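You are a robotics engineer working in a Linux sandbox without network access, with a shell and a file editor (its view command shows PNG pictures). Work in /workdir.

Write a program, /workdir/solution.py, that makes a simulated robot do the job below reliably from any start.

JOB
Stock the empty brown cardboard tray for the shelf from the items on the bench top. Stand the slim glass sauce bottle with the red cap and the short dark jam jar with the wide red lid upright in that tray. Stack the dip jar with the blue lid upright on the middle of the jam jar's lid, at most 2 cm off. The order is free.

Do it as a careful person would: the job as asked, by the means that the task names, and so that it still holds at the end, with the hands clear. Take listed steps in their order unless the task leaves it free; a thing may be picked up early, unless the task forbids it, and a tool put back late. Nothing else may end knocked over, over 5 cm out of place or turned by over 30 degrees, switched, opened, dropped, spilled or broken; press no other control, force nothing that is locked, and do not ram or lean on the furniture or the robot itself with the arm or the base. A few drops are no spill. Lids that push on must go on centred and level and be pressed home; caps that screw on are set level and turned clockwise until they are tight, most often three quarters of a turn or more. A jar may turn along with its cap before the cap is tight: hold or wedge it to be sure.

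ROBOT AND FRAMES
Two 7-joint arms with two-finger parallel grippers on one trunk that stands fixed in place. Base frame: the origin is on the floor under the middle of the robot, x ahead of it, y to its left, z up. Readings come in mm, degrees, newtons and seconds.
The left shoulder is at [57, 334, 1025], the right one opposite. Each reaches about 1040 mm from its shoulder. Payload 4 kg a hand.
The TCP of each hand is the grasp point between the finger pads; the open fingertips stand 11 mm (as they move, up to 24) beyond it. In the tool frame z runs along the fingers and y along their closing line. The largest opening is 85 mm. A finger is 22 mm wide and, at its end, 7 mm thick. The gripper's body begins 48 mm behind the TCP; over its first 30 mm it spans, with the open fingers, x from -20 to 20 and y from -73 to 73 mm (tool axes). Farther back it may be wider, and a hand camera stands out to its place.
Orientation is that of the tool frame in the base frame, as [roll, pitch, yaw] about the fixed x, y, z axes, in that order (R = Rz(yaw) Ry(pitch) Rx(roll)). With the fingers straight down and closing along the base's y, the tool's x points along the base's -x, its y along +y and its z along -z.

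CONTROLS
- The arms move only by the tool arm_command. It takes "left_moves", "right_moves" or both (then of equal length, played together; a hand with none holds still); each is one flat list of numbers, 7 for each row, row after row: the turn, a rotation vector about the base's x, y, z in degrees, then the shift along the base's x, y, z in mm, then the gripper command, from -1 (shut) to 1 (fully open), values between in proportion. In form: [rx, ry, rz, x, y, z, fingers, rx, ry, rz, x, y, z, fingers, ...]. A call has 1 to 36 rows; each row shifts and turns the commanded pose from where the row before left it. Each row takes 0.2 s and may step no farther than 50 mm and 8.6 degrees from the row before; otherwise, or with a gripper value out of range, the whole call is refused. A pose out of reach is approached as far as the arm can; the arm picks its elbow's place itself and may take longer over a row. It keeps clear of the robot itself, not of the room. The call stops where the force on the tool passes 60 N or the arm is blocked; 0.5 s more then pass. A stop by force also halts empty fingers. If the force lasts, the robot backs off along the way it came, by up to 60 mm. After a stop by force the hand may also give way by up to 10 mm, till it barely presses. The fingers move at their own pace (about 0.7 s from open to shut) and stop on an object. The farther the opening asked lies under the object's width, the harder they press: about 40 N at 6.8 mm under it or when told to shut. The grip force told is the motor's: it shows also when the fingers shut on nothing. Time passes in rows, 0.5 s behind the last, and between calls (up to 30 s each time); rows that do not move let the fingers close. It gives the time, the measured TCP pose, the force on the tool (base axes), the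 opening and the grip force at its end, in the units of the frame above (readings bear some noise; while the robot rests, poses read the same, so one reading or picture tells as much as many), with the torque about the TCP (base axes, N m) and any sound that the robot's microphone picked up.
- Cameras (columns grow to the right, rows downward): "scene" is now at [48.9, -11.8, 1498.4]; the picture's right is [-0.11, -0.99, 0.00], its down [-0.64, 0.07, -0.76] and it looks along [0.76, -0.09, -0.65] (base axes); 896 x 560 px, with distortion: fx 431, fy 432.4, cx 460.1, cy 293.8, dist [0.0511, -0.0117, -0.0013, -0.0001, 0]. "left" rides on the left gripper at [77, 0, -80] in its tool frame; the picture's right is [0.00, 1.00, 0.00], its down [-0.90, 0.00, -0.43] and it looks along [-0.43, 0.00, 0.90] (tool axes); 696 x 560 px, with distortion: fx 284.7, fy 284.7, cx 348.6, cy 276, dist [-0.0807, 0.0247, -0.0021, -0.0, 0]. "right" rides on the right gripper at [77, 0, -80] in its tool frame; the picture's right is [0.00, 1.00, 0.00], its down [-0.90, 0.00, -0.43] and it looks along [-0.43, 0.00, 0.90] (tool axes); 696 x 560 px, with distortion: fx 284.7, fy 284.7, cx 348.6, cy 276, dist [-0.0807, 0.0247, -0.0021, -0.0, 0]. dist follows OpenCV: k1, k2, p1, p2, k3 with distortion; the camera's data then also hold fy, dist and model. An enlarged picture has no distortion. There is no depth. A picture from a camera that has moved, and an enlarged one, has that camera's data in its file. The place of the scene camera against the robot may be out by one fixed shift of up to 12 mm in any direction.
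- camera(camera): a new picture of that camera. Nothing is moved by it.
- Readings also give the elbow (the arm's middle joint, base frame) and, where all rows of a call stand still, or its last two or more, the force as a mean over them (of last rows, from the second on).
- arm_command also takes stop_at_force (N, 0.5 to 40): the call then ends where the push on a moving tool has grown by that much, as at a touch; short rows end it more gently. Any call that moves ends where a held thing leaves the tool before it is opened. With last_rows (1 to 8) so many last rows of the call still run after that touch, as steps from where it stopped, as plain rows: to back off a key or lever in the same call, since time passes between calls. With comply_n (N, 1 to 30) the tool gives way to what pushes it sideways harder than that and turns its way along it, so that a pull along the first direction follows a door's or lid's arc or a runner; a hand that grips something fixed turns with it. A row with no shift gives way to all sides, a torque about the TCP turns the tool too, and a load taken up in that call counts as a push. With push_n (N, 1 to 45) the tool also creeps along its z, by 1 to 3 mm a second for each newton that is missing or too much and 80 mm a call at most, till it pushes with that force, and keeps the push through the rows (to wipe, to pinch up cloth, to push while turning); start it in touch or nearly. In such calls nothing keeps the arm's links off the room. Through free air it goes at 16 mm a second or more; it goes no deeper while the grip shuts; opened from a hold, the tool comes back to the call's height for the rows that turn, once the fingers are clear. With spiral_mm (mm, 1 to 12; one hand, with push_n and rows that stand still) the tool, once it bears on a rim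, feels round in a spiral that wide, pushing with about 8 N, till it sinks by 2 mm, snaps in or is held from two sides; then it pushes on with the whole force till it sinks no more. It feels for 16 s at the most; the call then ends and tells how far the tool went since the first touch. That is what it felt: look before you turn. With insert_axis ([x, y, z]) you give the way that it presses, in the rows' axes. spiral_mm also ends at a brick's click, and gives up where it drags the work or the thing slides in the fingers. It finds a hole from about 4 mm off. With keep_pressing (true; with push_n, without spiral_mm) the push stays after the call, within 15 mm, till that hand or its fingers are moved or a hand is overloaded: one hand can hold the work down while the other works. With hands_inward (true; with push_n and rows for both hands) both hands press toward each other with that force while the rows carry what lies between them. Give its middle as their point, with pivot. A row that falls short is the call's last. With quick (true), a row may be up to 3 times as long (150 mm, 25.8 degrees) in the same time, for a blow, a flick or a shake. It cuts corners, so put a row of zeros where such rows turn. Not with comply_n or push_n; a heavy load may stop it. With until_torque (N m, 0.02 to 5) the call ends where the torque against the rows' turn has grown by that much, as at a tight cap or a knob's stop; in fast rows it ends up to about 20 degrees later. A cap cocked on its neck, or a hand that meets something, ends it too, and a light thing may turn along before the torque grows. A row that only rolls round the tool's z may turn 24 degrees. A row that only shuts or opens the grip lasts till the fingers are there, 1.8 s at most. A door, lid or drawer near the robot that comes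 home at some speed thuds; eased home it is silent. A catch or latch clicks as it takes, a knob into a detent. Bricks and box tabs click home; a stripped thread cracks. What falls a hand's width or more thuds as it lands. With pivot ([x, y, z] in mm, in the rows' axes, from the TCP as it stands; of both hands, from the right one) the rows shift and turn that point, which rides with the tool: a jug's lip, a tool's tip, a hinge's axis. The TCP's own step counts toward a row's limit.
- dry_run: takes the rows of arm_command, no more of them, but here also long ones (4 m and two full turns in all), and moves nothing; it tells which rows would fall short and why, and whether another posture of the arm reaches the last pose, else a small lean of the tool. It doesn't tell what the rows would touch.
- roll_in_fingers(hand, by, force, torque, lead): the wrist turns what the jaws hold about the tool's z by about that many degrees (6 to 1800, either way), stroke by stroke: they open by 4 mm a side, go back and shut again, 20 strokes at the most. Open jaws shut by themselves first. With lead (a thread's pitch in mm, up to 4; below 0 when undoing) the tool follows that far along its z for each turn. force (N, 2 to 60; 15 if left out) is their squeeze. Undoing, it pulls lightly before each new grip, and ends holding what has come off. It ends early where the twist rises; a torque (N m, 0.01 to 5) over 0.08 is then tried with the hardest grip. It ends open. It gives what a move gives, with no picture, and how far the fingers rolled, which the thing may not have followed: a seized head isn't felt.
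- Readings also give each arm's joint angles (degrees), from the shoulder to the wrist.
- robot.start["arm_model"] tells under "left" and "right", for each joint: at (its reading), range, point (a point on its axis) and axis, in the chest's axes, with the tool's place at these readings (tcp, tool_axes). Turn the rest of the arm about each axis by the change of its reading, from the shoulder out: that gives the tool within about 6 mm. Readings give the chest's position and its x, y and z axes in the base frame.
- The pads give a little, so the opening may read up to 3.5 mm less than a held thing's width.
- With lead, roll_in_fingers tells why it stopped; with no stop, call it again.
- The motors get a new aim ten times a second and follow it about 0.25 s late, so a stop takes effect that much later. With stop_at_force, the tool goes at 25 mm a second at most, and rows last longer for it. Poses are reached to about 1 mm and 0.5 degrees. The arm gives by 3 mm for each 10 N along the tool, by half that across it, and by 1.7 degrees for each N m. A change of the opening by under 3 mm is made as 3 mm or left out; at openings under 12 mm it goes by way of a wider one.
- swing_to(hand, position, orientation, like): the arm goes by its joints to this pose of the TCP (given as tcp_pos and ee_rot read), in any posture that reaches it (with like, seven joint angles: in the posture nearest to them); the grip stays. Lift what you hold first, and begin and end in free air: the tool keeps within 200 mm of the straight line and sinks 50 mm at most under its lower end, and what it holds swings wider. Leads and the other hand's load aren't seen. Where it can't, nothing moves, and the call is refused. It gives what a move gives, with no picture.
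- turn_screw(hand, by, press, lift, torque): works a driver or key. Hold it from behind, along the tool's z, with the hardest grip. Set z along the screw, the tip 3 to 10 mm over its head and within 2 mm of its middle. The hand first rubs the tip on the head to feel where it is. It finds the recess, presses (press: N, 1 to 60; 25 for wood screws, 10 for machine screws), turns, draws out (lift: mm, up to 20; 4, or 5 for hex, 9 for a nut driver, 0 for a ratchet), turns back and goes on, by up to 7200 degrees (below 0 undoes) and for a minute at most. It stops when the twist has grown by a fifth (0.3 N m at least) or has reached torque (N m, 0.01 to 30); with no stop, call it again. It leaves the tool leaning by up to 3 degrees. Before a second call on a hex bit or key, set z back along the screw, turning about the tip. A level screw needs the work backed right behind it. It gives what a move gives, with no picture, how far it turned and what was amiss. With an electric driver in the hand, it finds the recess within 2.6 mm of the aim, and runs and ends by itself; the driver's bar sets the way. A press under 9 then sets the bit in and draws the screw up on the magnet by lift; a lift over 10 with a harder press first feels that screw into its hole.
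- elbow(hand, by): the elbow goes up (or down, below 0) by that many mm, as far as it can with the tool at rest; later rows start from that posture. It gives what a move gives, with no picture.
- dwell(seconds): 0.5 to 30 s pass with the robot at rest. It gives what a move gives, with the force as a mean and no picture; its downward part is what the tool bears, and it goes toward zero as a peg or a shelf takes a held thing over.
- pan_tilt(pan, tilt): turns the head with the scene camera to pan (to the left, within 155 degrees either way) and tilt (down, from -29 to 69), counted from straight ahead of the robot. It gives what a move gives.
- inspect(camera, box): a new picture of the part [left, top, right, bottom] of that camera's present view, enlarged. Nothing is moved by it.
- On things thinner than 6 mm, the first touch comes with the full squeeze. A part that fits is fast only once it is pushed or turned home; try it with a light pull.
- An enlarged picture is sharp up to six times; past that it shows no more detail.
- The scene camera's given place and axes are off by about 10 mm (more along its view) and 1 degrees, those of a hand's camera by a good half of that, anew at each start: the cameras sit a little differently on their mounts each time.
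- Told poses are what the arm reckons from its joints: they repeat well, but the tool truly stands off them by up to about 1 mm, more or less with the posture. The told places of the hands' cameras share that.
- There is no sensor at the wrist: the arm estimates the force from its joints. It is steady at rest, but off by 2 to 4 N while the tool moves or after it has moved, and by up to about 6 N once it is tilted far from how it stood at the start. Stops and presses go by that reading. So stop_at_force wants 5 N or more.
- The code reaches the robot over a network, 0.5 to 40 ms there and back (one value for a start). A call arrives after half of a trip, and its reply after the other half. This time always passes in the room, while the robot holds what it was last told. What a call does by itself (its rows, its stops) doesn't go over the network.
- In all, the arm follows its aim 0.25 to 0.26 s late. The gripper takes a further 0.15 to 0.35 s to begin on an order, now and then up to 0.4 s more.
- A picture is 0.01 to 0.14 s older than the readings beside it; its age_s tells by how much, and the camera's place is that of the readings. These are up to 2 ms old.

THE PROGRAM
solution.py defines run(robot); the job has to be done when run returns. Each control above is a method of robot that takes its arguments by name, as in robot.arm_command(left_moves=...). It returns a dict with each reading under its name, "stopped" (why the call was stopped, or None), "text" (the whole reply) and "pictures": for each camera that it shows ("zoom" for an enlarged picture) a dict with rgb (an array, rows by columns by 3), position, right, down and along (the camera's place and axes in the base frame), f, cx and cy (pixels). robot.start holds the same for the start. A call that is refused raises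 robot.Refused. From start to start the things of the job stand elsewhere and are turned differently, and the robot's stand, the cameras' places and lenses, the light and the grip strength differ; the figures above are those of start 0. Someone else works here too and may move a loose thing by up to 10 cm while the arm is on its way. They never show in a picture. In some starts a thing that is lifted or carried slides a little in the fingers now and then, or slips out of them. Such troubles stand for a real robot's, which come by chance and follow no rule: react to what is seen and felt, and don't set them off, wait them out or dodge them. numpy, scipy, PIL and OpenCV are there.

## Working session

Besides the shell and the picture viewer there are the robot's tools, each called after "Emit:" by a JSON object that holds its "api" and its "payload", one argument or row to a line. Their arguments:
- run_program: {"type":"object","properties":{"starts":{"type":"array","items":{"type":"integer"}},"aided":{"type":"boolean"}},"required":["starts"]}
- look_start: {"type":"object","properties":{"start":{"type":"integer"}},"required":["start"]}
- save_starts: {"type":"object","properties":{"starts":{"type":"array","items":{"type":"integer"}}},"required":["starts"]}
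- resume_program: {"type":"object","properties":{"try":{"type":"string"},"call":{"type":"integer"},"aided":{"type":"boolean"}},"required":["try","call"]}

Start 0 reads:
time: 0.0
left_tcp_pos: [403.1, 221.2, 1121.3]
left_ee_rot: [-180.0, 0.0, -180.0]
left_ft_force: [0.0, 0.0, 0.0]
left_wrist_torque: [0.0, 0.0, 0.0]
left_gripper_width: 85.1
left_grip_force: 0.0
left_joint angles: [-38.1, 20.0, -78.1, 84.5, 19.6, 91.2, 141.2]
left_elbow: [163.1, 422.9, 1421.9]
right_tcp_pos: [366.3, -85.6, 1135.0]
right_ee_rot: [179.9, 0.0, -180.0]
right_ft_force: [0.0, 0.0, 0.0]
right_wrist_torque: [0.0, 0.0, 0.0]
right_gripper_width: 85.1
right_grip_force: 0.1
right_joint angles: [36.9, 10.7, -1.9, 78.3, 0.3, 91.0, 141.3]
right_elbow: [124.9, -287.9, 1438.0]
chest position: [-0.1, -0.1, 1024.8]
chest axes: [[1.0, -0.0002, 0.0], [0.0002, 1.0, 0.0], [0.0, 0.0, 1.0]]
head pan, tilt: [-6.4, 40.2]
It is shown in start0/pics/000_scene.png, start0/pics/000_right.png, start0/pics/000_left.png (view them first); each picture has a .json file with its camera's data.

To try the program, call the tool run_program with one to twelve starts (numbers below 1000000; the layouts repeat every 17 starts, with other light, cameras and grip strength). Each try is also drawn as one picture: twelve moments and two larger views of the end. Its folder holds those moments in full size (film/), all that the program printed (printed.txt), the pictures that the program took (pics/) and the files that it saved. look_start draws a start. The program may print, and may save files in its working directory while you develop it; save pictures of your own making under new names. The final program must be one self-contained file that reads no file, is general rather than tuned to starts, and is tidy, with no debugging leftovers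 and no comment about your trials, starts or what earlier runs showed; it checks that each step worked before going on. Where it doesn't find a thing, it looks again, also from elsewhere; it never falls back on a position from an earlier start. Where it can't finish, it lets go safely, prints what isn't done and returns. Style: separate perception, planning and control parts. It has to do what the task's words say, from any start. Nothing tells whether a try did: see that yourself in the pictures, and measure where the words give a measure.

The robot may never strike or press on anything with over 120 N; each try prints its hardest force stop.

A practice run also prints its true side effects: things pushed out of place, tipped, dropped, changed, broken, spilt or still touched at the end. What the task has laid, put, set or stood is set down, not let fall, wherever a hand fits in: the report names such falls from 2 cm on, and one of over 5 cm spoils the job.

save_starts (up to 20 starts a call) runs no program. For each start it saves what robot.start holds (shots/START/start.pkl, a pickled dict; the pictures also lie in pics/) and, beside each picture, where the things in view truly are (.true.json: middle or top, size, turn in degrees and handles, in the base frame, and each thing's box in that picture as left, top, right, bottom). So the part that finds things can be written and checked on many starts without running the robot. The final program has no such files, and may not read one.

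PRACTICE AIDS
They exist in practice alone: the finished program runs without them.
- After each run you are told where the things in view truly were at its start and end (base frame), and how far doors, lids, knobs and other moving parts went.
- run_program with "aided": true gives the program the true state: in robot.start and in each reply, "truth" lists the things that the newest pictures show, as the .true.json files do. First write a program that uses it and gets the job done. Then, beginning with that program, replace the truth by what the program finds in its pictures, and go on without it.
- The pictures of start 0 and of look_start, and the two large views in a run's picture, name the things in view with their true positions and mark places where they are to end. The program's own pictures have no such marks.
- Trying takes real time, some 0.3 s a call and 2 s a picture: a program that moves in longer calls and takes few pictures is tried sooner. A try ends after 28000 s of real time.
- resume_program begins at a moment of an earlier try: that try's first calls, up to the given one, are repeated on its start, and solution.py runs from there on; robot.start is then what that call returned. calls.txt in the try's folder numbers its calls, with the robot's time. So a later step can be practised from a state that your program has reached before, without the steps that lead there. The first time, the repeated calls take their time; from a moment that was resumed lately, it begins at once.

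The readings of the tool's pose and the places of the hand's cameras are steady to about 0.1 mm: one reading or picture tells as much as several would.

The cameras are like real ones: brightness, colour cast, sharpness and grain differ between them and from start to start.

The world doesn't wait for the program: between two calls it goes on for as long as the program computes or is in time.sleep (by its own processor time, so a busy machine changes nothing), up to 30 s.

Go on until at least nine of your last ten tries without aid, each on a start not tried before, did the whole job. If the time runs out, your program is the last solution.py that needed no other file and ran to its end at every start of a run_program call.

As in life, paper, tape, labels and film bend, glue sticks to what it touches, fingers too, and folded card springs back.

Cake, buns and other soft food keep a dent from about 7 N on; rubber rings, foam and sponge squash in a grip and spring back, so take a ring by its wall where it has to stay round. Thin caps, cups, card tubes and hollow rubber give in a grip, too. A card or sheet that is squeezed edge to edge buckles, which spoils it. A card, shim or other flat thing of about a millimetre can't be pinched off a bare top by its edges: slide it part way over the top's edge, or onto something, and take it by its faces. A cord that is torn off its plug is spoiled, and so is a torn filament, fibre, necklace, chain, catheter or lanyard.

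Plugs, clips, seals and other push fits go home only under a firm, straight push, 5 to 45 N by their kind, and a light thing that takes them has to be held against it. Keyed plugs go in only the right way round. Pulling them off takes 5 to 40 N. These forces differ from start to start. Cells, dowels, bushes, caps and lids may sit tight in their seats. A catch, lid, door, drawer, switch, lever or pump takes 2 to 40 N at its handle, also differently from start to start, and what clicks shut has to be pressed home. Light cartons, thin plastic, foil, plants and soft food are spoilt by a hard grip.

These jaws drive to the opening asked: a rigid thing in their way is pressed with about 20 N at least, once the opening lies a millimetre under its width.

```bash
cd /workdir; ls -laR . | head -50; cat start0/pics/*.json; nproc; free -g; python3 -c "import cv2, scipy, numpy; print(cv2.__version__, scipy.__version__, numpy.__version__)"; python3 --version; pip list 2>/dev/null
```

```text
.:
total 16
drwxr-xr-x  4 agent agent 4096 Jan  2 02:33 .
drwxr-xr-x 22 root  root  4096 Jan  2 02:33 ..
drwxr-xr-x  2 agent agent 4096 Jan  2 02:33 pics
drwxr-xr-x  3 agent agent 4096 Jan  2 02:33 start0

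./pics:
total 8
drwxr-xr-x 2 agent agent 4096 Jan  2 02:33 .
drwxr-xr-x 4 agent agent 4096 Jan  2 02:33 ..

./start0:
total 12
drwxr-xr-x 3 agent agent 4096 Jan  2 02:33 .
drwxr-xr-x 4 agent agent 4096 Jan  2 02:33 ..
drwxr-xr-x 2 agent agent 4096 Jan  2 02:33 pics

./start0/pics:
total 1720
drwxr-xr-x 2 agent agent   4096 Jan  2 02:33 .
drwxr-xr-x 3 agent agent   4096 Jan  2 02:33 ..
-rw-r--r-- 1 agent agent    267 Jan  1  1970 000_left.json
-rw-r--r-- 1 agent agent 507631 Jan  1  1970 000_left.png
-rw-r--r-- 1 agent agent    267 Jan  1  1970 000_right.json
-rw-r--r-- 1 agent agent 519373 Jan  1  1970 000_right.png
-rw-r--r-- 1 agent agent    275 Jan  1  1970 000_scene.json
-rw-r--r-- 1 agent agent 710952 Jan  1  1970 000_scene.png
{"position": [326.5, 220.5, 1201.2], "right": [0.0006, 1.0, 0.0003], "down": [0.9035, -0.0007, 0.4286], "along": [0.4286, 0.0, -0.9035], "f": 284.7, "cx": 348.6, "cy": 276.0, "fy": 284.7, "dist": [-0.0807, 0.0247, -0.0021, -0.0, 0], "model": "radial", "age_s": 0.046}{"position": [289.0, -85.9, 1214.4], "right": [-0.0005, 1.0, 0.0012], "down": [0.9032, 0.0, 0.4293], "along": [0.4293, 0.0013, -0.9032], "f": 284.7, "cx": 348.6, "cy": 276.0, "fy": 284.7, "dist": [-0.0807, 0.0247, -0.0021, -0.0, 0], "model": "radial", "age_s": 0.024}{"position": [48.9, -11.8, 1498.4], "right": [-0.1116, -0.9938, 0.0], "down": [-0.6413, 0.072, -0.7639], "along": [0.7592, -0.0852, -0.6453], "f": 431.0, "cx": 460.1, "cy": 293.8, "fy": 432.4, "dist": [0.0511, -0.0117, -0.0013, -0.0001, 0], "model": "radial", "age_s": 0.028}2
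               total        used        free      shared  buff/cache   available
Mem:               3           0           3           0           0           3
Swap:              0           0           0
4.12.0 1.16.1 2.3.5
Python 3.13.15
```

View /workdir/start0/pics/000_scene.png

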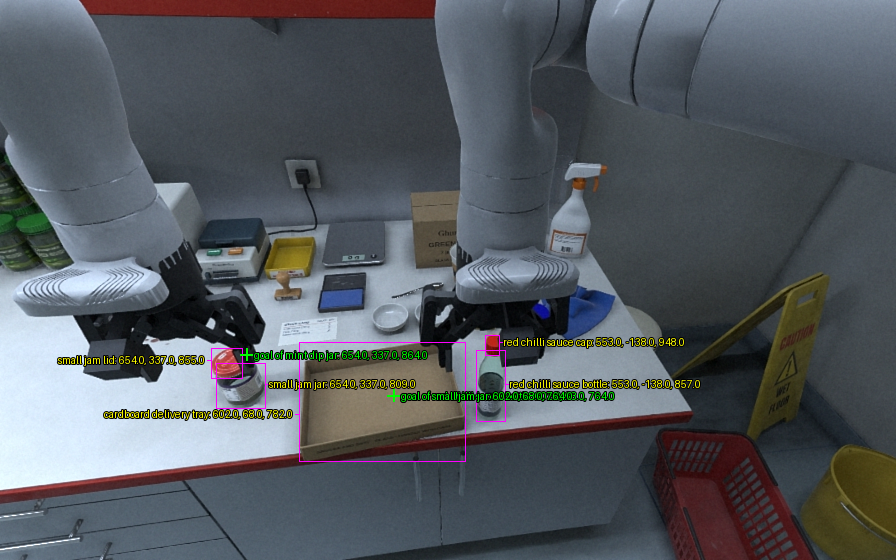

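View /workdir/start0/pics/000_right.png

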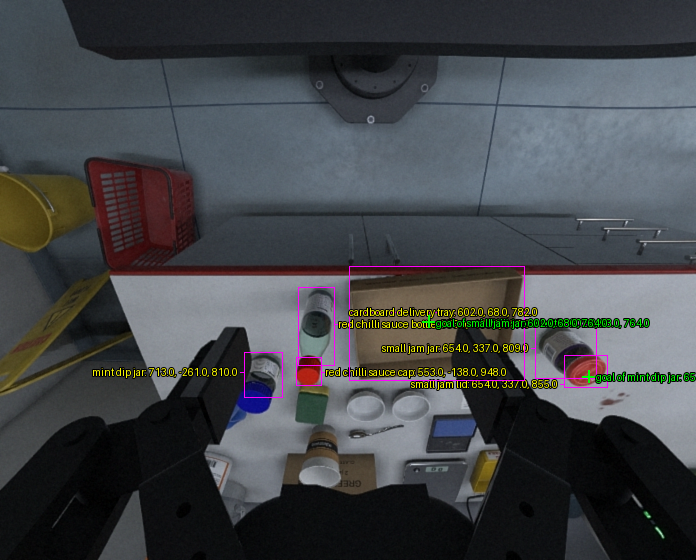

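View /workdir/start0/pics/000_left.png

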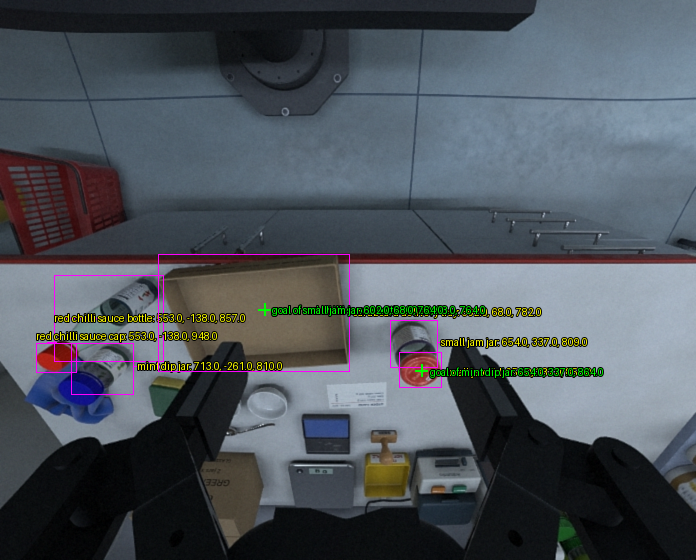

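Emit:
{"api": "save_starts", "payload": {
  "starts": [0,1,2,3,4,5,6,7,8,9,10,11,12,13,14,15,16]
}}

```text
shots/0: start.pkl, pics/000_scene.true.json, pics/000_right.true.json, pics/000_left.true.json
shots/1: start.pkl, pics/000_scene.true.json, pics/000_right.true.json, pics/000_left.true.json
shots/2: start.pkl, pics/000_scene.true.json, pics/000_right.true.json, pics/000_left.true.json
shots/3: start.pkl, pics/000_scene.true.json, pics/000_right.true.json, pics/000_left.true.json
shots/4: start.pkl, pics/000_scene.true.json, pics/000_right.true.json, pics/000_left.true.json
shots/5: start.pkl, pics/000_scene.true.json, pics/000_right.true.json, pics/000_left.true.json
shots/6: start.pkl, pics/000_scene.true.json, pics/000_right.true.json, pics/000_left.true.json
shots/7: start.pkl, pics/000_scene.true.json, pics/000_right.true.json, pics/000_left.true.json
shots/8: start.pkl, pics/000_scene.true.json, pics/000_right.true.json, pics/000_left.true.json
shots/9: start.pkl, pics/000_scene.true.json, pics/000_right.true.json, pics/000_left.true.json
shots/10: start.pkl, pics/000_scene.true.json, pics/000_right.true.json, pics/000_left.true.json
shots/11: start.pkl, pics/000_scene.true.json, pics/000_right.true.json, pics/000_left.true.json
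shots/12: start.pkl, pics/000_scene.true.json, pics/000_right.true.json, pics/000_left.true.json
shots/13: start.pkl, pics/000_scene.true.json, pics/000_right.true.json, pics/000_left.true.json
shots/14: start.pkl, pics/000_scene.true.json, pics/000_right.true.json, pics/000_left.true.json
shots/15: start.pkl, pics/000_scene.true.json, pics/000_right.true.json, pics/000_left.true.json
shots/16: start.pkl, pics/000_scene.true.json, pics/000_right.true.json, pics/000_left.true.json
```

```bash
cd /workdir; ls -R shots/0; cat shots/0/pics/*.true.json; python3 -c "
import pickle,numpy as np
d=pickle.load(open('shots/0/start.pkl','rb'))
def show(d,ind=0):
    for k,v in d.items():
        if isinstance(v,dict):
            print(' '*ind+k+':'); show(v,ind+2)
        elif isinstance(v,np.ndarray): print(' '*ind+k,v.shape,v.dtype, v if v.size<20 else '')
        else: print(' '*ind+k,repr(v))
show(d)
"
```

```text
shots/0:
pics
start.pkl

shots/0/pics:
000_left.json
000_left.png
000_left.true.json
000_right.json
000_right.png
000_right.true.json
000_scene.json
000_scene.png
000_scene.true.json
{"time_s": 0.0, "things": [{"name": "red chilli sauce bottle", "centre": [553.0, -138.0, 857.0], "size": [47.0, 47.0, 194.0], "yaw": 137.0, "tilt": 0, "foot_top_z": [760.0, 954.0], "box": [54, 275, 163, 361]}, {"name": "delivery tray", "top": [602.0, 68.0, 764.0], "size": [284.0, 194.0], "yaw": -85.0}, {"name": "small jam jar", "centre": [654.0, 337.0, 809.0], "size": [71.0, 71.0, 98.0], "yaw": 147.0, "tilt": 0, "foot_top_z": [760.0, 858.0], "box": [390, 320, 437, 367]}, {"name": "mint dip jar", "centre": [713.0, -261.0, 810.0], "size": [64.0, 64.0, 100.0], "yaw": 117.0, "tilt": 0, "foot_top_z": [760.0, 860.0], "box": [71, 343, 133, 394]}, {"name": "small jam lid", "centre": [654.0, 337.0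, 855.0], "size": [65.0, 65.0, 12.0], "yaw": 147.0, "tilt": 0, "foot_top_z": [849.0, 861.0], "box": [399, 352, 441, 387]}, {"name": "red chilli sauce cap", "centre": [553.0, -138.0, 948.0], "size": [29.0, 29.0, 19.0], "yaw": 137.0, "tilt": 0, "foot_top_z": [938.0, 957.0], "box": [36, 343, 76, 372]}, {"name": "cardboard delivery tray", "centre": [602.0, 68.0, 782.0], "size": [290.0, 200.0, 45.0], "yaw": -85.0, "tilt": 0, "foot_top_z": [760.0, 805.0], "box": [158, 254, 349, 371]}]}{"time_s": 0.0, "things": [{"name": "red chilli sauce bottle", "centre": [553.0, -138.0, 857.0], "size": [47.0, 47.0, 194.0], "yaw": 137.0, "tilt": 0, "foot_top_z": [760.0, 954.0], "box": [298, 287, 334, 365]}, {"name": "delivery tray", "top": [602.0, 68.0, 764.0], "size": [284.0, 194.0], "yaw": -85.0}, {"name": "small jam jar", "centre": [654.0, 337.0, 809.0], "size": [71.0, 71.0, 98.0], "yaw": 147.0, "tilt": 0, "foot_top_z": [760.0, 858.0], "box": [535, 324, 596, 378]}, {"name": "mint dip jar", "centre": [713.0, -261.0, 810.0], "size": [64.0, 64.0, 100.0], "yaw": 117.0, "tilt": 0, "foot_top_z": [760.0, 860.0], "box": [244, 352, 282, 397]}, {"name": "small jam lid", "centre": [654.0, 337.0, 855.0], "size": [65.0, 65.0, 12.0], "yaw": 147.0, "tilt": 0, "foot_top_z": [849.0, 861.0], "box": [564, 355, 607, 387]}, {"name": "red chilli sauce cap", "centre": [553.0, -138.0, 948.0], "size": [29.0, 29.0, 19.0], "yaw": 137.0, "tilt": 0, "foot_top_z": [938.0, 957.0], "box": [296, 357, 321, 385]}, {"name": "cardboard delivery tray", "centre": [602.0, 68.0, 782.0], "size": [290.0, 200.0, 45.0], "yaw": -85.0, "tilt": 0, "foot_top_z": [760.0, 805.0], "box": [349, 266, 524, 380]}]}{"time_s": 0.0, "things": [{"name": "red chilli sauce bottle", "centre": [553.0, -138.0, 857.0], "size": [47.0, 47.0, 194.0], "yaw":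 137.0, "tilt": 0, "foot_top_z": [760.0, 954.0], "box": [476, 350, 505, 421]}, {"name": "delivery tray", "top": [602.0, 68.0, 764.0], "size": [284.0, 194.0], "yaw": -85.0}, {"name": "small jam jar", "centre": [654.0, 337.0, 809.0], "size": [71.0, 71.0, 98.0], "yaw": 147.0, "tilt": 0, "foot_top_z": [760.0, 858.0], "box": [216, 363, 265, 408]}, {"name": "mint dip jar", "centre": [713.0, -261.0, 810.0], "size": [64.0, 64.0, 100.0], "yaw": 117.0, "tilt": 0, "foot_top_z": [760.0, 860.0]}, {"name": "small jam lid", "centre": [654.0, 337.0, 855.0], "size": [65.0, 65.0, 12.0], "yaw": 147.0, "tilt": 0, "foot_top_z": [849.0, 861.0], "box": [211, 348, 242, 378]}, {"name": "red chilli sauce cap", "centre": [553.0, -138.0, 948.0], "size": [29.0, 29.0, 19.0], "yaw": 137.0, "tilt": 0, "foot_top_z": [938.0, 957.0], "box": [485, 335, 499, 355]}, {"name": "cardboard delivery tray", "centre": [602.0, 68.0, 782.0], "size": [290.0, 200.0, 45.0], "yaw": -85.0, "tilt": 0, "foot_top_z": [760.0, 805.0], "box": [299, 342, 465, 461]}]}stopped None
text 'time: 0.0\nleft_tcp_pos: [403.1, 221.2, 1121.3]\nleft_ee_rot: [-180.0, 0.0, -180.0]\nleft_ft_force: [0.0, 0.0, 0.0]\nleft_wrist_torque: [0.0, 0.0, 0.0]\nleft_gripper_width: 85.1\nleft_grip_force: 0.0\nleft_joint angles: [-38.1, 20.0, -78.1, 84.5, 19.6, 91.2, 141.2]\nleft_elbow: [163.1, 422.9, 1421.9]\nright_tcp_pos: [366.3, -85.6, 1135.0]\nright_ee_rot: [179.9, 0.0, -180.0]\nright_ft_force: [0.0, 0.0, 0.0]\nright_wrist_torque: [0.0, 0.0, 0.0]\nright_gripper_width: 85.1\nright_grip_force: 0.1\nright_joint angles: [36.9, 10.7, -1.9, 78.3, 0.3, 91.0, 141.3]\nright_elbow: [124.9, -287.9, 1438.0]\nchest position: [-0.1, -0.1, 1024.8]\nchest axes: [[1.0, -0.0002, 0.0], [0.0002, 1.0, 0.0], [0.0, 0.0, 1.0]]\nhead pan, tilt: [-6.4, 40.2]'
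time 0.0
left_tcp_pos [403.1, 221.2, 1121.3]
left_ee_rot [-180.0, 0.0, -180.0]
left_ft_force [0.0, 0.0, 0.0]
left_wrist_torque [0.0, 0.0, 0.0]
left_gripper_width 85.1
left_grip_force 0.0
left_joint angles [-38.1, 20.0, -78.1, 84.5, 19.6, 91.2, 141.2]
left_elbow [163.1, 422.9, 1421.9]
right_tcp_pos [366.3, -85.6, 1135.0]
right_ee_rot [179.9, 0.0, -180.0]
right_ft_force [0.0, 0.0, 0.0]
right_wrist_torque [0.0, 0.0, 0.0]
right_gripper_width 85.1
right_grip_force 0.1
right_joint angles [36.9, 10.7, -1.9, 78.3, 0.3, 91.0, 141.3]
right_elbow [124.9, -287.9, 1438.0]
chest position [-0.1, -0.1, 1024.8]
chest axes [[1.0, -0.0002, 0.0], [0.0002, 1.0, 0.0], [0.0, 0.0, 1.0]]
head pan, tilt [-6.4, 40.2]
pictures:
  scene:
    position (3,) float64 [  48.9  -11.8 1498.4]
    right (3,) float64 [-0.1116 -0.9938  0.    ]
    down (3,) float64 [-0.6413  0.072  -0.7639]
    along (3,) float64 [ 0.7592 -0.0852 -0.6453]
    f 431.0
    cx 460.1
    cy 293.8
    fy 432.4
    dist (5,) float64 [ 0.0511 -0.0117 -0.0013 -0.0001  0.    ]
    model 'radial'
    age_s 0.028
    rgb (560, 896, 3) uint8 
  right:
    position (3,) float64 [ 289.   -85.9 1214.4]
    right (3,) float64 [-5.0e-04  1.0e+00  1.2e-03]
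    down (3,) float64 [0.9032 0.     0.4293]
    along (3,) float64 [ 0.4293  0.0013 -0.9032]
    f 284.7
    cx 348.6
    cy 276.0
    fy 284.7
    dist (5,) float64 [-0.0807  0.0247 -0.0021 -0.      0.    ]
    model 'radial'
    age_s 0.024
    rgb (560, 696, 3) uint8 
  left:
    position (3,) float64 [ 326.5  220.5 1201.2]
    right (3,) float64 [6.e-04 1.e+00 3.e-04]
    down (3,) float64 [ 9.035e-01 -7.000e-04  4.286e-01]
    along (3,) float64 [ 0.4286  0.     -0.9035]
    f 284.7
    cx 348.6
    cy 276.0
    fy 284.7
    dist (5,) float64 [-0.0807  0.0247 -0.0021 -0.      0.    ]
    model 'radial'
    age_s 0.046
    rgb (560, 696, 3) uint8 
arm_model:
  left:
    at [-38.06, 20.03, -78.08, 84.46, 19.58, 91.18, 141.16]
    range [[-175.0, 175.0], [-126.0, 126.0], [-175.0, 175.0], [2.0, 145.0], [-175.0, 175.0], [-117.0, 117.0], [-175.0, 175.0]]
    point [[60.0, 330.0, -128.4], [56.7, 334.2, 0.0], [109.5, 383.7, 197.7], [162.4, 423.4, 397.5], [320.9, 288.0, 403.8], [403.2, 221.4, 406.0], [403.1, 221.3, 238.5]]
    axis [[0.0, 0.0, -1.0], [-0.6165, 0.7874, 0.0], [0.2697, 0.2111, 0.9395], [0.5965, 0.7293, -0.3351], [0.7785, -0.6273, 0.0204], [0.6275, 0.7786, 0.0], [-0.0002, 0.0002, -1.0]]
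    slides [False, False, False, False, False, False, False]
    tcp [403.1, 221.4, 96.5]
    tool_axes [[-1.0, 0.0004, 0.0002], [0.0004, 1.0, 0.0002], [-0.0002, 0.0002, -1.0]]
  right:
    at [36.86, 10.66, -1.94, 78.26, 0.32, 91.04, 141.28]
    range [[-175.0, 175.0], [-126.0, 126.0], [-175.0, 175.0], [2.0, 145.0], [-175.0, 175.0], [-117.0, 117.0], [-175.0, 175.0]]
    point [[60.0, -330.0, -128.4], [63.2, -334.3, 0.0], [98.2, -316.1, 206.8], [125.3, -287.8, 413.5], [283.8, -152.3, 417.5], [366.3, -85.9, 419.5], [366.2, -85.6, 252.1]]
    axis [[0.0, 0.0, 1.0], [-0.5998, 0.8002, 0.0], [-0.148, -0.1109, -0.9828], [-0.6261, 0.7797, 0.0063], [-0.7797, -0.6259, -0.019], [-0.626, 0.7798, 0.0007], [-0.0002, -0.001, 1.0]]
    slides [False, False, False, False, False, False, False]
    tcp [366.3, -85.4, 110.0]
    tool_axes [[-1.0, -0.0006, -0.0002], [-0.0006, 1.0, 0.001], [0.0002, 0.001, -1.0]]
```

```bash
cd /workdir; cat > tt.py <<'E'
import json,glob,pickle,sys
def truth(s):
    T={}
    for c in ('scene','left','right'):
        for t in json.load(open(f'shots/{s}/pics/000_{c}.true.json'))['things']:
            T.setdefault(t['name'],t)
    return T
if __name__=='__main__':
  for s in map(int,sys.argv[1:]):
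    T=truth(s); d=pickle.load(open(f'shots/{s}/start.pkl','rb'))
    print('---',s,d['left_tcp_pos'],d['left_ee_rot'],d['right_tcp_pos'],d['right_ee_rot'],d['chest position'],d['head pan, tilt'], d['pictures']['scene']['f'],d['pictures']['left']['f'],d['pictures']['scene']['rgb'].shape,d['pictures']['left']['rgb'].shape)
    for n,t in sorted(T.items()):
        print('   ',n,t.get('centre',t.get('top')),t['size'],t['yaw'],t.get('foot_top_z'))
E
python3 tt.py $(seq 0 16)
python3 - <<'E'
import cv2,numpy as np
for k in range(3):
    ims=[]
    for s in range(k*6,k*6+6):
        if s<17:
            im=cv2.imread(f'/workdir/shots/{s}/pics/000_scene.png'); cv2.putText(im,str(s),(10,30),0,1,(0,255,255),2)
        else: im=np.zeros_like(im)
        ims.append(cv2.resize(im,(896,560)))
    cv2.imwrite(f'/tmp/m{k}.png',np.vstack([np.hstack(ims[i:i+2]) for i in (0,2,4)]))
E
```

```text
--- 0 [403.1, 221.2, 1121.3] [-180.0, 0.0, -180.0] [366.3, -85.6, 1135.0] [179.9, 0.0, -180.0] [-0.1, -0.1, 1024.8] [-6.4, 40.2] 431.0 284.7 (560, 896, 3) (560, 696, 3)
    cardboard delivery tray [602.0, 68.0, 782.0] [290.0, 200.0, 45.0] -85.0 [760.0, 805.0]
    delivery tray [602.0, 68.0, 764.0] [284.0, 194.0] -85.0 None
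    mint dip jar [713.0, -261.0, 810.0] [64.0, 64.0, 100.0] 117.0 [760.0, 860.0]
    red chilli sauce bottle [553.0, -138.0, 857.0] [47.0, 47.0, 194.0] 137.0 [760.0, 954.0]
    red chilli sauce cap [553.0, -138.0, 948.0] [29.0, 29.0, 19.0] 137.0 [938.0, 957.0]
    small jam jar [654.0, 337.0, 809.0] [71.0, 71.0, 98.0] 147.0 [760.0, 858.0]
    small jam lid [654.0, 337.0, 855.0] [65.0, 65.0, 12.0] 147.0 [849.0, 861.0]
--- 1 [463.9, 282.6, 1095.4] [-180.0, 0.0, 180.0] [332.3, -548.0, 1119.9] [-180.0, 0.0, 180.0] [-0.1, 0.1, 1024.9] [12.3, 46.3] 372.3 284.7 (560, 896, 3) (560, 696, 3)
    delivery tray [709.0, 64.0, 764.0] [284.0, 194.0] -89.0 None
    mint dip jar [629.0, -320.0, 810.0] [64.0, 64.0, 100.0] 105.0 [760.0, 860.0]
    red chilli sauce bottle [769.0, -216.0, 857.0] [47.0, 47.0, 194.0] -73.0 [760.0, 954.0]
    small jam jar [683.0, 387.0, 809.0] [71.0, 71.0, 98.0] -162.0 [760.0, 858.0]
    small jam lid [683.0, 387.0, 855.0] [65.0, 65.0, 12.0] -162.0 [849.0, 861.0]
--- 2 [410.5, 206.9, 1142.8] [-179.9, 0.0, -180.0] [320.3, -559.9, 1083.3] [180.0, 0.0, -180.0] [0.1, -0.0, 1024.8] [-2.2, 55.9] 448.3 284.7 (560, 896, 3) (560, 696, 3)
    delivery tray [659.0, 111.0, 764.0] [284.0, 194.0] 0.0 None
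    mint dip jar [590.0, -270.0, 810.0] [64.0, 64.0, 100.0] -33.0 [760.0, 860.0]
    red chilli sauce bottle [706.0, -438.0, 857.0] [47.0, 47.0, 194.0] 64.0 [760.0, 954.0]
    red chilli sauce cap [706.0, -438.0, 948.0] [29.0, 29.0, 19.0] 64.0 [938.0, 957.0]
    small jam jar [705.0, 325.0, 809.0] [71.0, 71.0, 98.0] -15.0 [760.0, 858.0]
    small jam lid [705.0, 325.0, 855.0] [65.0, 65.0, 12.0] -15.0 [849.0, 861.0]
--- 3 [467.7, 276.0, 1071.9] [179.9, 0.0, -179.9] [446.7, -110.6, 1096.0] [-180.0, 0.0, 179.8] [0.0, -0.0, 1024.8] [-2.7, 40.6] 422.2 284.7 (560, 896, 3) (560, 696, 3)
    cardboard delivery tray [617.0, 86.0, 782.0] [290.0, 200.0, 45.0] -81.0 [760.0, 805.0]
    delivery tray [617.0, 86.0, 764.0] [284.0, 194.0] -81.0 None
    mint dip jar [659.0, -284.0, 810.0] [64.0, 64.0, 100.0] -96.0 [760.0, 860.0]
    mint dip lid [659.0, -284.0, 854.0] [62.0, 62.0, 18.0] -96.0 [845.0, 863.0]
    red chilli sauce bottle [644.0, -180.0, 857.0] [47.0, 47.0, 194.0] -133.0 [760.0, 954.0]
    red chilli sauce cap [644.0, -180.0, 948.0] [29.0, 29.0, 19.0] -133.0 [938.0, 957.0]
    small jam jar [682.0, 328.0, 809.0] [71.0, 71.0, 98.0] 75.0 [760.0, 858.0]
    small jam lid [682.0, 328.0, 855.0] [65.0, 65.0, 12.0] 75.0 [849.0, 861.0]
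--- 4 [434.2, 148.0, 1129.3] [-179.9, 0.0, 179.9] [302.7, -578.2, 1143.0] [-179.9, 0.0, -180.0] [-0.1, 0.1, 1024.8] [9.8, 50.2] 401.1 284.7 (560, 896, 3) (560, 696, 3)
    delivery tray [666.0, -39.0, 764.0] [284.0, 194.0] -86.0 None
    mint dip jar [635.0, -385.0, 810.0] [64.0, 64.0, 100.0] -91.0 [760.0, 860.0]
    red chilli sauce bottle [737.0, -319.0, 857.0] [47.0, 47.0, 194.0] 44.0 [760.0, 954.0]
    small jam jar [623.0, 329.0, 809.0] [71.0, 71.0, 98.0] -169.0 [760.0, 858.0]
    small jam lid [623.0, 329.0, 855.0] [65.0, 65.0, 12.0] -169.0 [849.0, 861.0]
--- 5 [427.9, 168.8, 1070.8] [-179.9, 0.1, -180.0] [410.1, -207.5, 1128.0] [180.0, 0.0, 180.0] [0.0, -0.1, 1024.9] [-9.9, 43.5] 349.0 284.7 (560, 896, 3) (560, 696, 3)
    cardboard delivery tray [620.0, -17.0, 782.0] [290.0, 200.0, 45.0] -84.0 [760.0, 805.0]
    delivery tray [620.0, -17.0, 764.0] [284.0, 194.0] -84.0 None
    mint dip jar [635.0, -371.0, 810.0] [64.0, 64.0, 100.0] 30.0 [760.0, 860.0]
    mint dip lid [635.0, -371.0, 854.0] [62.0, 62.0, 18.0] 30.0 [845.0, 863.0]
    red chilli sauce bottle [767.0, -257.0, 857.0] [47.0, 47.0, 194.0] -149.0 [760.0, 954.0]
    red chilli sauce cap [767.0, -257.0, 948.0] [29.0, 29.0, 19.0] -149.0 [938.0, 957.0]
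    small jam jar [705.0, 344.0, 809.0] [71.0, 71.0, 98.0] -110.0 [760.0, 858.0]
    small jam lid [705.0, 344.0, 855.0] [65.0, 65.0, 12.0] -110.0 [849.0, 861.0]
--- 6 [434.0, 153.5, 1130.1] [-180.0, 0.1, 179.9] [381.4, -257.3, 1139.9] [-180.0, 0.1, 179.9] [-0.1, 0.1, 1024.8] [-13.0, 42.3] 465.6 284.7 (560, 896, 3) (560, 696, 3)
    cardboard delivery tray [604.0, -31.0, 782.0] [290.0, 200.0, 45.0] 1.0 [760.0, 805.0]
    delivery tray [604.0, -31.0, 764.0] [284.0, 194.0] 1.0 None
    mint dip jar [532.0, -283.0, 810.0] [64.0, 64.0, 100.0] 9.0 [760.0, 860.0]
    mint dip lid [532.0, -283.0, 854.0] [62.0, 62.0, 18.0] 9.0 [845.0, 863.0]
    red chilli sauce bottle [585.0, -401.0, 857.0] [47.0, 47.0, 194.0] 88.0 [760.0, 954.0]
    red chilli sauce cap [585.0, -401.0, 948.0] [29.0, 29.0, 19.0] 88.0 [938.0, 957.0]
    small jam jar [661.0, 156.0, 809.0] [71.0, 71.0, 98.0] 148.0 [760.0, 858.0]
    small jam lid [661.0, 156.0, 855.0] [65.0, 65.0, 12.0] 148.0 [849.0, 861.0]
--- 7 [436.8, 143.9, 1119.2] [180.0, 0.0, 180.0] [454.2, -298.7, 1092.1] [180.0, 0.1, 179.9] [0.1, 0.0, 1024.9] [-4.6, 37.9] 436.4 284.7 (560, 896, 3) (560, 696, 3)
    delivery tray [750.0, 0.0, 764.0] [284.0, 194.0] -90.0 None
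    mint dip jar [758.0, -460.0, 810.0] [64.0, 64.0, 100.0] -91.0 [760.0, 860.0]
    mint dip lid [758.0, -460.0, 854.0] [62.0, 62.0, 18.0] -91.0 [845.0, 863.0]
    red chilli sauce bottle [665.0, -438.0, 857.0] [47.0, 47.0, 194.0] 147.0 [760.0, 954.0]
    red chilli sauce cap [665.0, -438.0, 948.0] [29.0, 29.0, 19.0] 147.0 [938.0, 957.0]
    small jam jar [801.0, 236.0, 809.0] [71.0, 71.0, 98.0] 178.0 [760.0, 858.0]
    small jam lid [801.0, 236.0, 855.0] [65.0, 65.0, 12.0] 178.0 [849.0, 861.0]
--- 8 [451.1, 88.6, 1109.7] [180.0, 0.0, 180.0] [416.8, -193.9, 1145.0] [180.0, 0.1, -180.0] [-0.1, 0.1, 1024.7] [-8.5, 46.7] 441.8 284.7 (560, 896, 3) (560, 696, 3)
    cardboard delivery tray [697.0, -45.0, 782.0] [290.0, 200.0, 45.0] -100.0 [760.0, 805.0]
    delivery tray [697.0, -45.0, 764.0] [284.0, 194.0] -100.0 None
    mint dip jar [690.0, -455.0, 810.0] [64.0, 64.0, 100.0] -98.0 [760.0, 860.0]
    red chilli sauce bottle [652.0, -248.0, 857.0] [47.0, 47.0, 194.0] 105.0 [760.0, 954.0]
    red chilli sauce cap [652.0, -248.0, 948.0] [29.0, 29.0, 19.0] 105.0 [938.0, 957.0]
    small jam jar [703.0, 173.0, 809.0] [71.0, 71.0, 98.0] 92.0 [760.0, 858.0]
    small jam lid [703.0, 173.0, 855.0] [65.0, 65.0, 12.0] 92.0 [849.0, 861.0]
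--- 9 [436.4, 145.3, 1080.2] [-180.0, 0.0, -180.0] [395.6, -234.7, 1104.1] [-180.0, 0.0, 180.0] [-0.2, 0.1, 1024.7] [-6.7, 43.0] 468.5 284.7 (560, 896, 3) (560, 696, 3)
    cardboard delivery tray [700.0, 0.0, 782.0] [290.0, 200.0, 45.0] -90.0 [760.0, 805.0]
    delivery tray [700.0, 0.0, 764.0] [284.0, 194.0] -90.0 None
    mint dip jar [611.0, -457.0, 810.0] [64.0, 64.0, 100.0] 179.0 [760.0, 860.0]
    mint dip lid [611.0, -457.0, 854.0] [62.0, 62.0, 18.0] 179.0 [845.0, 863.0]
    red chilli sauce bottle [578.0, -374.0, 857.0] [47.0, 47.0, 194.0] -71.0 [760.0, 954.0]
    red chilli sauce cap [578.0, -374.0, 948.0] [29.0, 29.0, 19.0] -71.0 [938.0, 957.0]
    small jam jar [738.0, 212.0, 809.0] [71.0, 71.0, 98.0] 97.0 [760.0, 858.0]
    small jam lid [738.0, 212.0, 855.0] [65.0, 65.0, 12.0] 97.0 [849.0, 861.0]
--- 10 [422.1, 182.4, 1092.7] [-180.0, 0.0, 179.9] [305.5, -575.7, 1084.1] [-179.9, 0.1, -180.0] [0.1, 0.3, 1024.7] [-7.8, 42.6] 343.2 284.7 (560, 896, 3) (560, 696, 3)
    delivery tray [750.0, 50.0, 764.0] [284.0, 194.0] -90.0 None
    mint dip jar [749.0, -327.0, 810.0] [64.0, 64.0, 100.0] -8.0 [760.0, 860.0]
    red chilli sauce bottle [664.0, -401.0, 857.0] [47.0, 47.0, 194.0] -157.0 [760.0, 954.0]
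    red chilli sauce cap [664.0, -401.0, 948.0] [29.0, 29.0, 19.0] -157.0 [938.0, 957.0]
    small jam jar [766.0, 267.0, 809.0] [71.0, 71.0, 98.0] 114.0 [760.0, 858.0]
    small jam lid [766.0, 267.0, 855.0] [65.0, 65.0, 12.0] 114.0 [849.0, 861.0]
--- 11 [421.7, 182.2, 1145.6] [-180.0, 0.1, 179.9] [405.8, -215.6, 1140.0] [179.9, 0.0, -180.0] [0.0, 0.0, 1024.9] [-14.3, 50.8] 467.6 284.7 (560, 896, 3) (560, 696, 3)
    cardboard delivery tray [613.0, 40.0, 782.0] [290.0, 200.0, 45.0] 93.0 [760.0, 805.0]
    delivery tray [613.0, 40.0, 764.0] [284.0, 194.0] 93.0 None
    mint dip jar [648.0, -350.0, 810.0] [64.0, 64.0, 100.0] 14.0 [760.0, 860.0]
    mint dip lid [648.0, -350.0, 854.0] [62.0, 62.0, 18.0] 14.0 [845.0, 863.0]
    red chilli sauce bottle [839.0, -276.0, 857.0] [47.0, 47.0, 194.0] 146.0 [760.0, 954.0]
    small jam jar [713.0, 253.0, 809.0] [71.0, 71.0, 98.0] 11.0 [760.0, 858.0]
    small jam lid [713.0, 253.0, 855.0] [65.0, 65.0, 12.0] 11.0 [849.0, 861.0]
--- 12 [349.4, 139.5, 1158.6] [-180.0, 0.0, -180.0] [418.6, -189.1, 1116.2] [180.0, 0.1, -179.9] [0.0, -0.1, 1024.8] [-1.0, 57.4] 371.8 284.7 (560, 896, 3) (560, 696, 3)
    cardboard delivery tray [588.0, 39.0, 782.0] [290.0, 200.0, 45.0] 96.0 [760.0, 805.0]
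    delivery tray [588.0, 39.0, 764.0] [284.0, 194.0] 96.0 None
    mint dip jar [599.0, -407.0, 810.0] [64.0, 64.0, 100.0] 18.0 [760.0, 860.0]
    mint dip lid [599.0, -407.0, 854.0] [62.0, 62.0, 18.0] 18.0 [845.0, 863.0]
    red chilli sauce bottle [666.0, -315.0, 857.0] [47.0, 47.0, 194.0] 79.0 [760.0, 954.0]
    red chilli sauce cap [666.0, -315.0, 948.0] [29.0, 29.0, 19.0] 79.0 [938.0, 957.0]
    small jam jar [565.0, 269.0, 809.0] [71.0, 71.0, 98.0] 66.0 [760.0, 858.0]
    small jam lid [565.0, 269.0, 855.0] [65.0, 65.0, 12.0] 66.0 [849.0, 861.0]
--- 13 [422.8, 180.3, 1139.5] [179.9, 0.0, 180.0] [297.6, -582.2, 1106.0] [180.0, 0.0, -180.0] [0.0, -0.0, 1024.8] [-1.6, 51.7] 396.8 284.7 (560, 896, 3) (560, 696, 3)
    delivery tray [642.0, 21.0, 764.0] [284.0, 194.0] -90.0 None
    mint dip jar [599.0, -462.0, 810.0] [64.0, 64.0, 100.0] 94.0 [760.0, 860.0]
    mint dip lid [599.0, -462.0, 854.0] [62.0, 62.0, 18.0] 94.0 [845.0, 863.0]
    red chilli sauce bottle [722.0, -327.0, 857.0] [47.0, 47.0, 194.0] 37.0 [760.0, 954.0]
    small jam jar [615.0, 276.0, 809.0] [71.0, 71.0, 98.0] -82.0 [760.0, 858.0]
    small jam lid [615.0, 276.0, 855.0] [65.0, 65.0, 12.0] -82.0 [849.0, 861.0]
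--- 14 [419.6, 187.8, 1096.3] [180.0, 0.0, 180.0] [442.8, -121.5, 1128.5] [179.9, -0.2, -180.0] [0.1, 0.1, 1024.8] [7.8, 37.2] 366.2 284.7 (560, 896, 3) (560, 696, 3)
    cardboard delivery tray [639.0, 84.0, 782.0] [290.0, 200.0, 45.0] 80.0 [760.0, 805.0]
    delivery tray [639.0, 84.0, 764.0] [284.0, 194.0] 80.0 None
    mint dip jar [633.0, -359.0, 810.0] [64.0, 64.0, 100.0] -85.0 [760.0, 860.0]
    mint dip lid [633.0, -359.0, 854.0] [62.0, 62.0, 18.0] -85.0 [845.0, 863.0]
    red chilli sauce bottle [652.0, -211.0, 857.0] [47.0, 47.0, 194.0] -134.0 [760.0, 954.0]
    red chilli sauce cap [652.0, -211.0, 948.0] [29.0, 29.0, 19.0] -134.0 [938.0, 957.0]
    small jam jar [728.0, 419.0, 809.0] [71.0, 71.0, 98.0] -128.0 [760.0, 858.0]
    small jam lid [728.0, 419.0, 855.0] [65.0, 65.0, 12.0] -128.0 [849.0, 861.0]
--- 15 [356.3, 120.6, 1157.6] [179.9, 0.0, -180.0] [306.4, -571.1, 1170.2] [180.0, 0.0, -180.0] [0.1, -0.1, 1024.7] [-3.3, 42.1] 341.7 284.7 (560, 896, 3) (560, 696, 3)
    delivery tray [686.0, 31.0, 764.0] [284.0, 194.0] -92.0 None
    mint dip jar [582.0, -418.0, 810.0] [64.0, 64.0, 100.0] 118.0 [760.0, 860.0]
    mint dip lid [582.0, -418.0, 854.0] [62.0, 62.0, 18.0] 118.0 [845.0, 863.0]
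    red chilli sauce bottle [680.0, -491.0, 857.0] [47.0, 47.0, 194.0] -145.0 [760.0, 954.0]
    red chilli sauce cap [680.0, -491.0, 948.0] [29.0, 29.0, 19.0] -145.0 [938.0, 957.0]
    small jam jar [729.0, 343.0, 809.0] [71.0, 71.0, 98.0] -165.0 [760.0, 858.0]
    small jam lid [729.0, 343.0, 855.0] [65.0, 65.0, 12.0] -165.0 [849.0, 861.0]
--- 16 [424.8, 176.6, 1111.3] [179.9, -0.1, -179.9] [432.7, -155.3, 1096.0] [-180.0, 0.0, 180.0] [0.0, 0.1, 1024.9] [0.0, 49.6] 453.3 284.7 (560, 896, 3) (560, 696, 3)
    cardboard delivery tray [650.0, 50.0, 782.0] [290.0, 200.0, 45.0] -90.0 [760.0, 805.0]
    delivery tray [650.0, 50.0, 764.0] [284.0, 194.0] -90.0 None
    mint dip jar [564.0, -301.0, 810.0] [64.0, 64.0, 100.0] -45.0 [760.0, 860.0]
    mint dip lid [564.0, -301.0, 854.0] [62.0, 62.0, 18.0] -45.0 [845.0, 863.0]
    red chilli sauce bottle [622.0, -189.0, 857.0] [47.0, 47.0, 194.0] -55.0 [760.0, 954.0]
    red chilli sauce cap [622.0, -189.0, 948.0] [29.0, 29.0, 19.0] -55.0 [938.0, 957.0]
    small jam jar [570.0, 287.0, 809.0] [71.0, 71.0, 98.0] -32.0 [760.0, 858.0]
    small jam lid [570.0, 287.0, 855.0] [65.0, 65.0, 12.0] -32.0 [849.0, 861.0]
```

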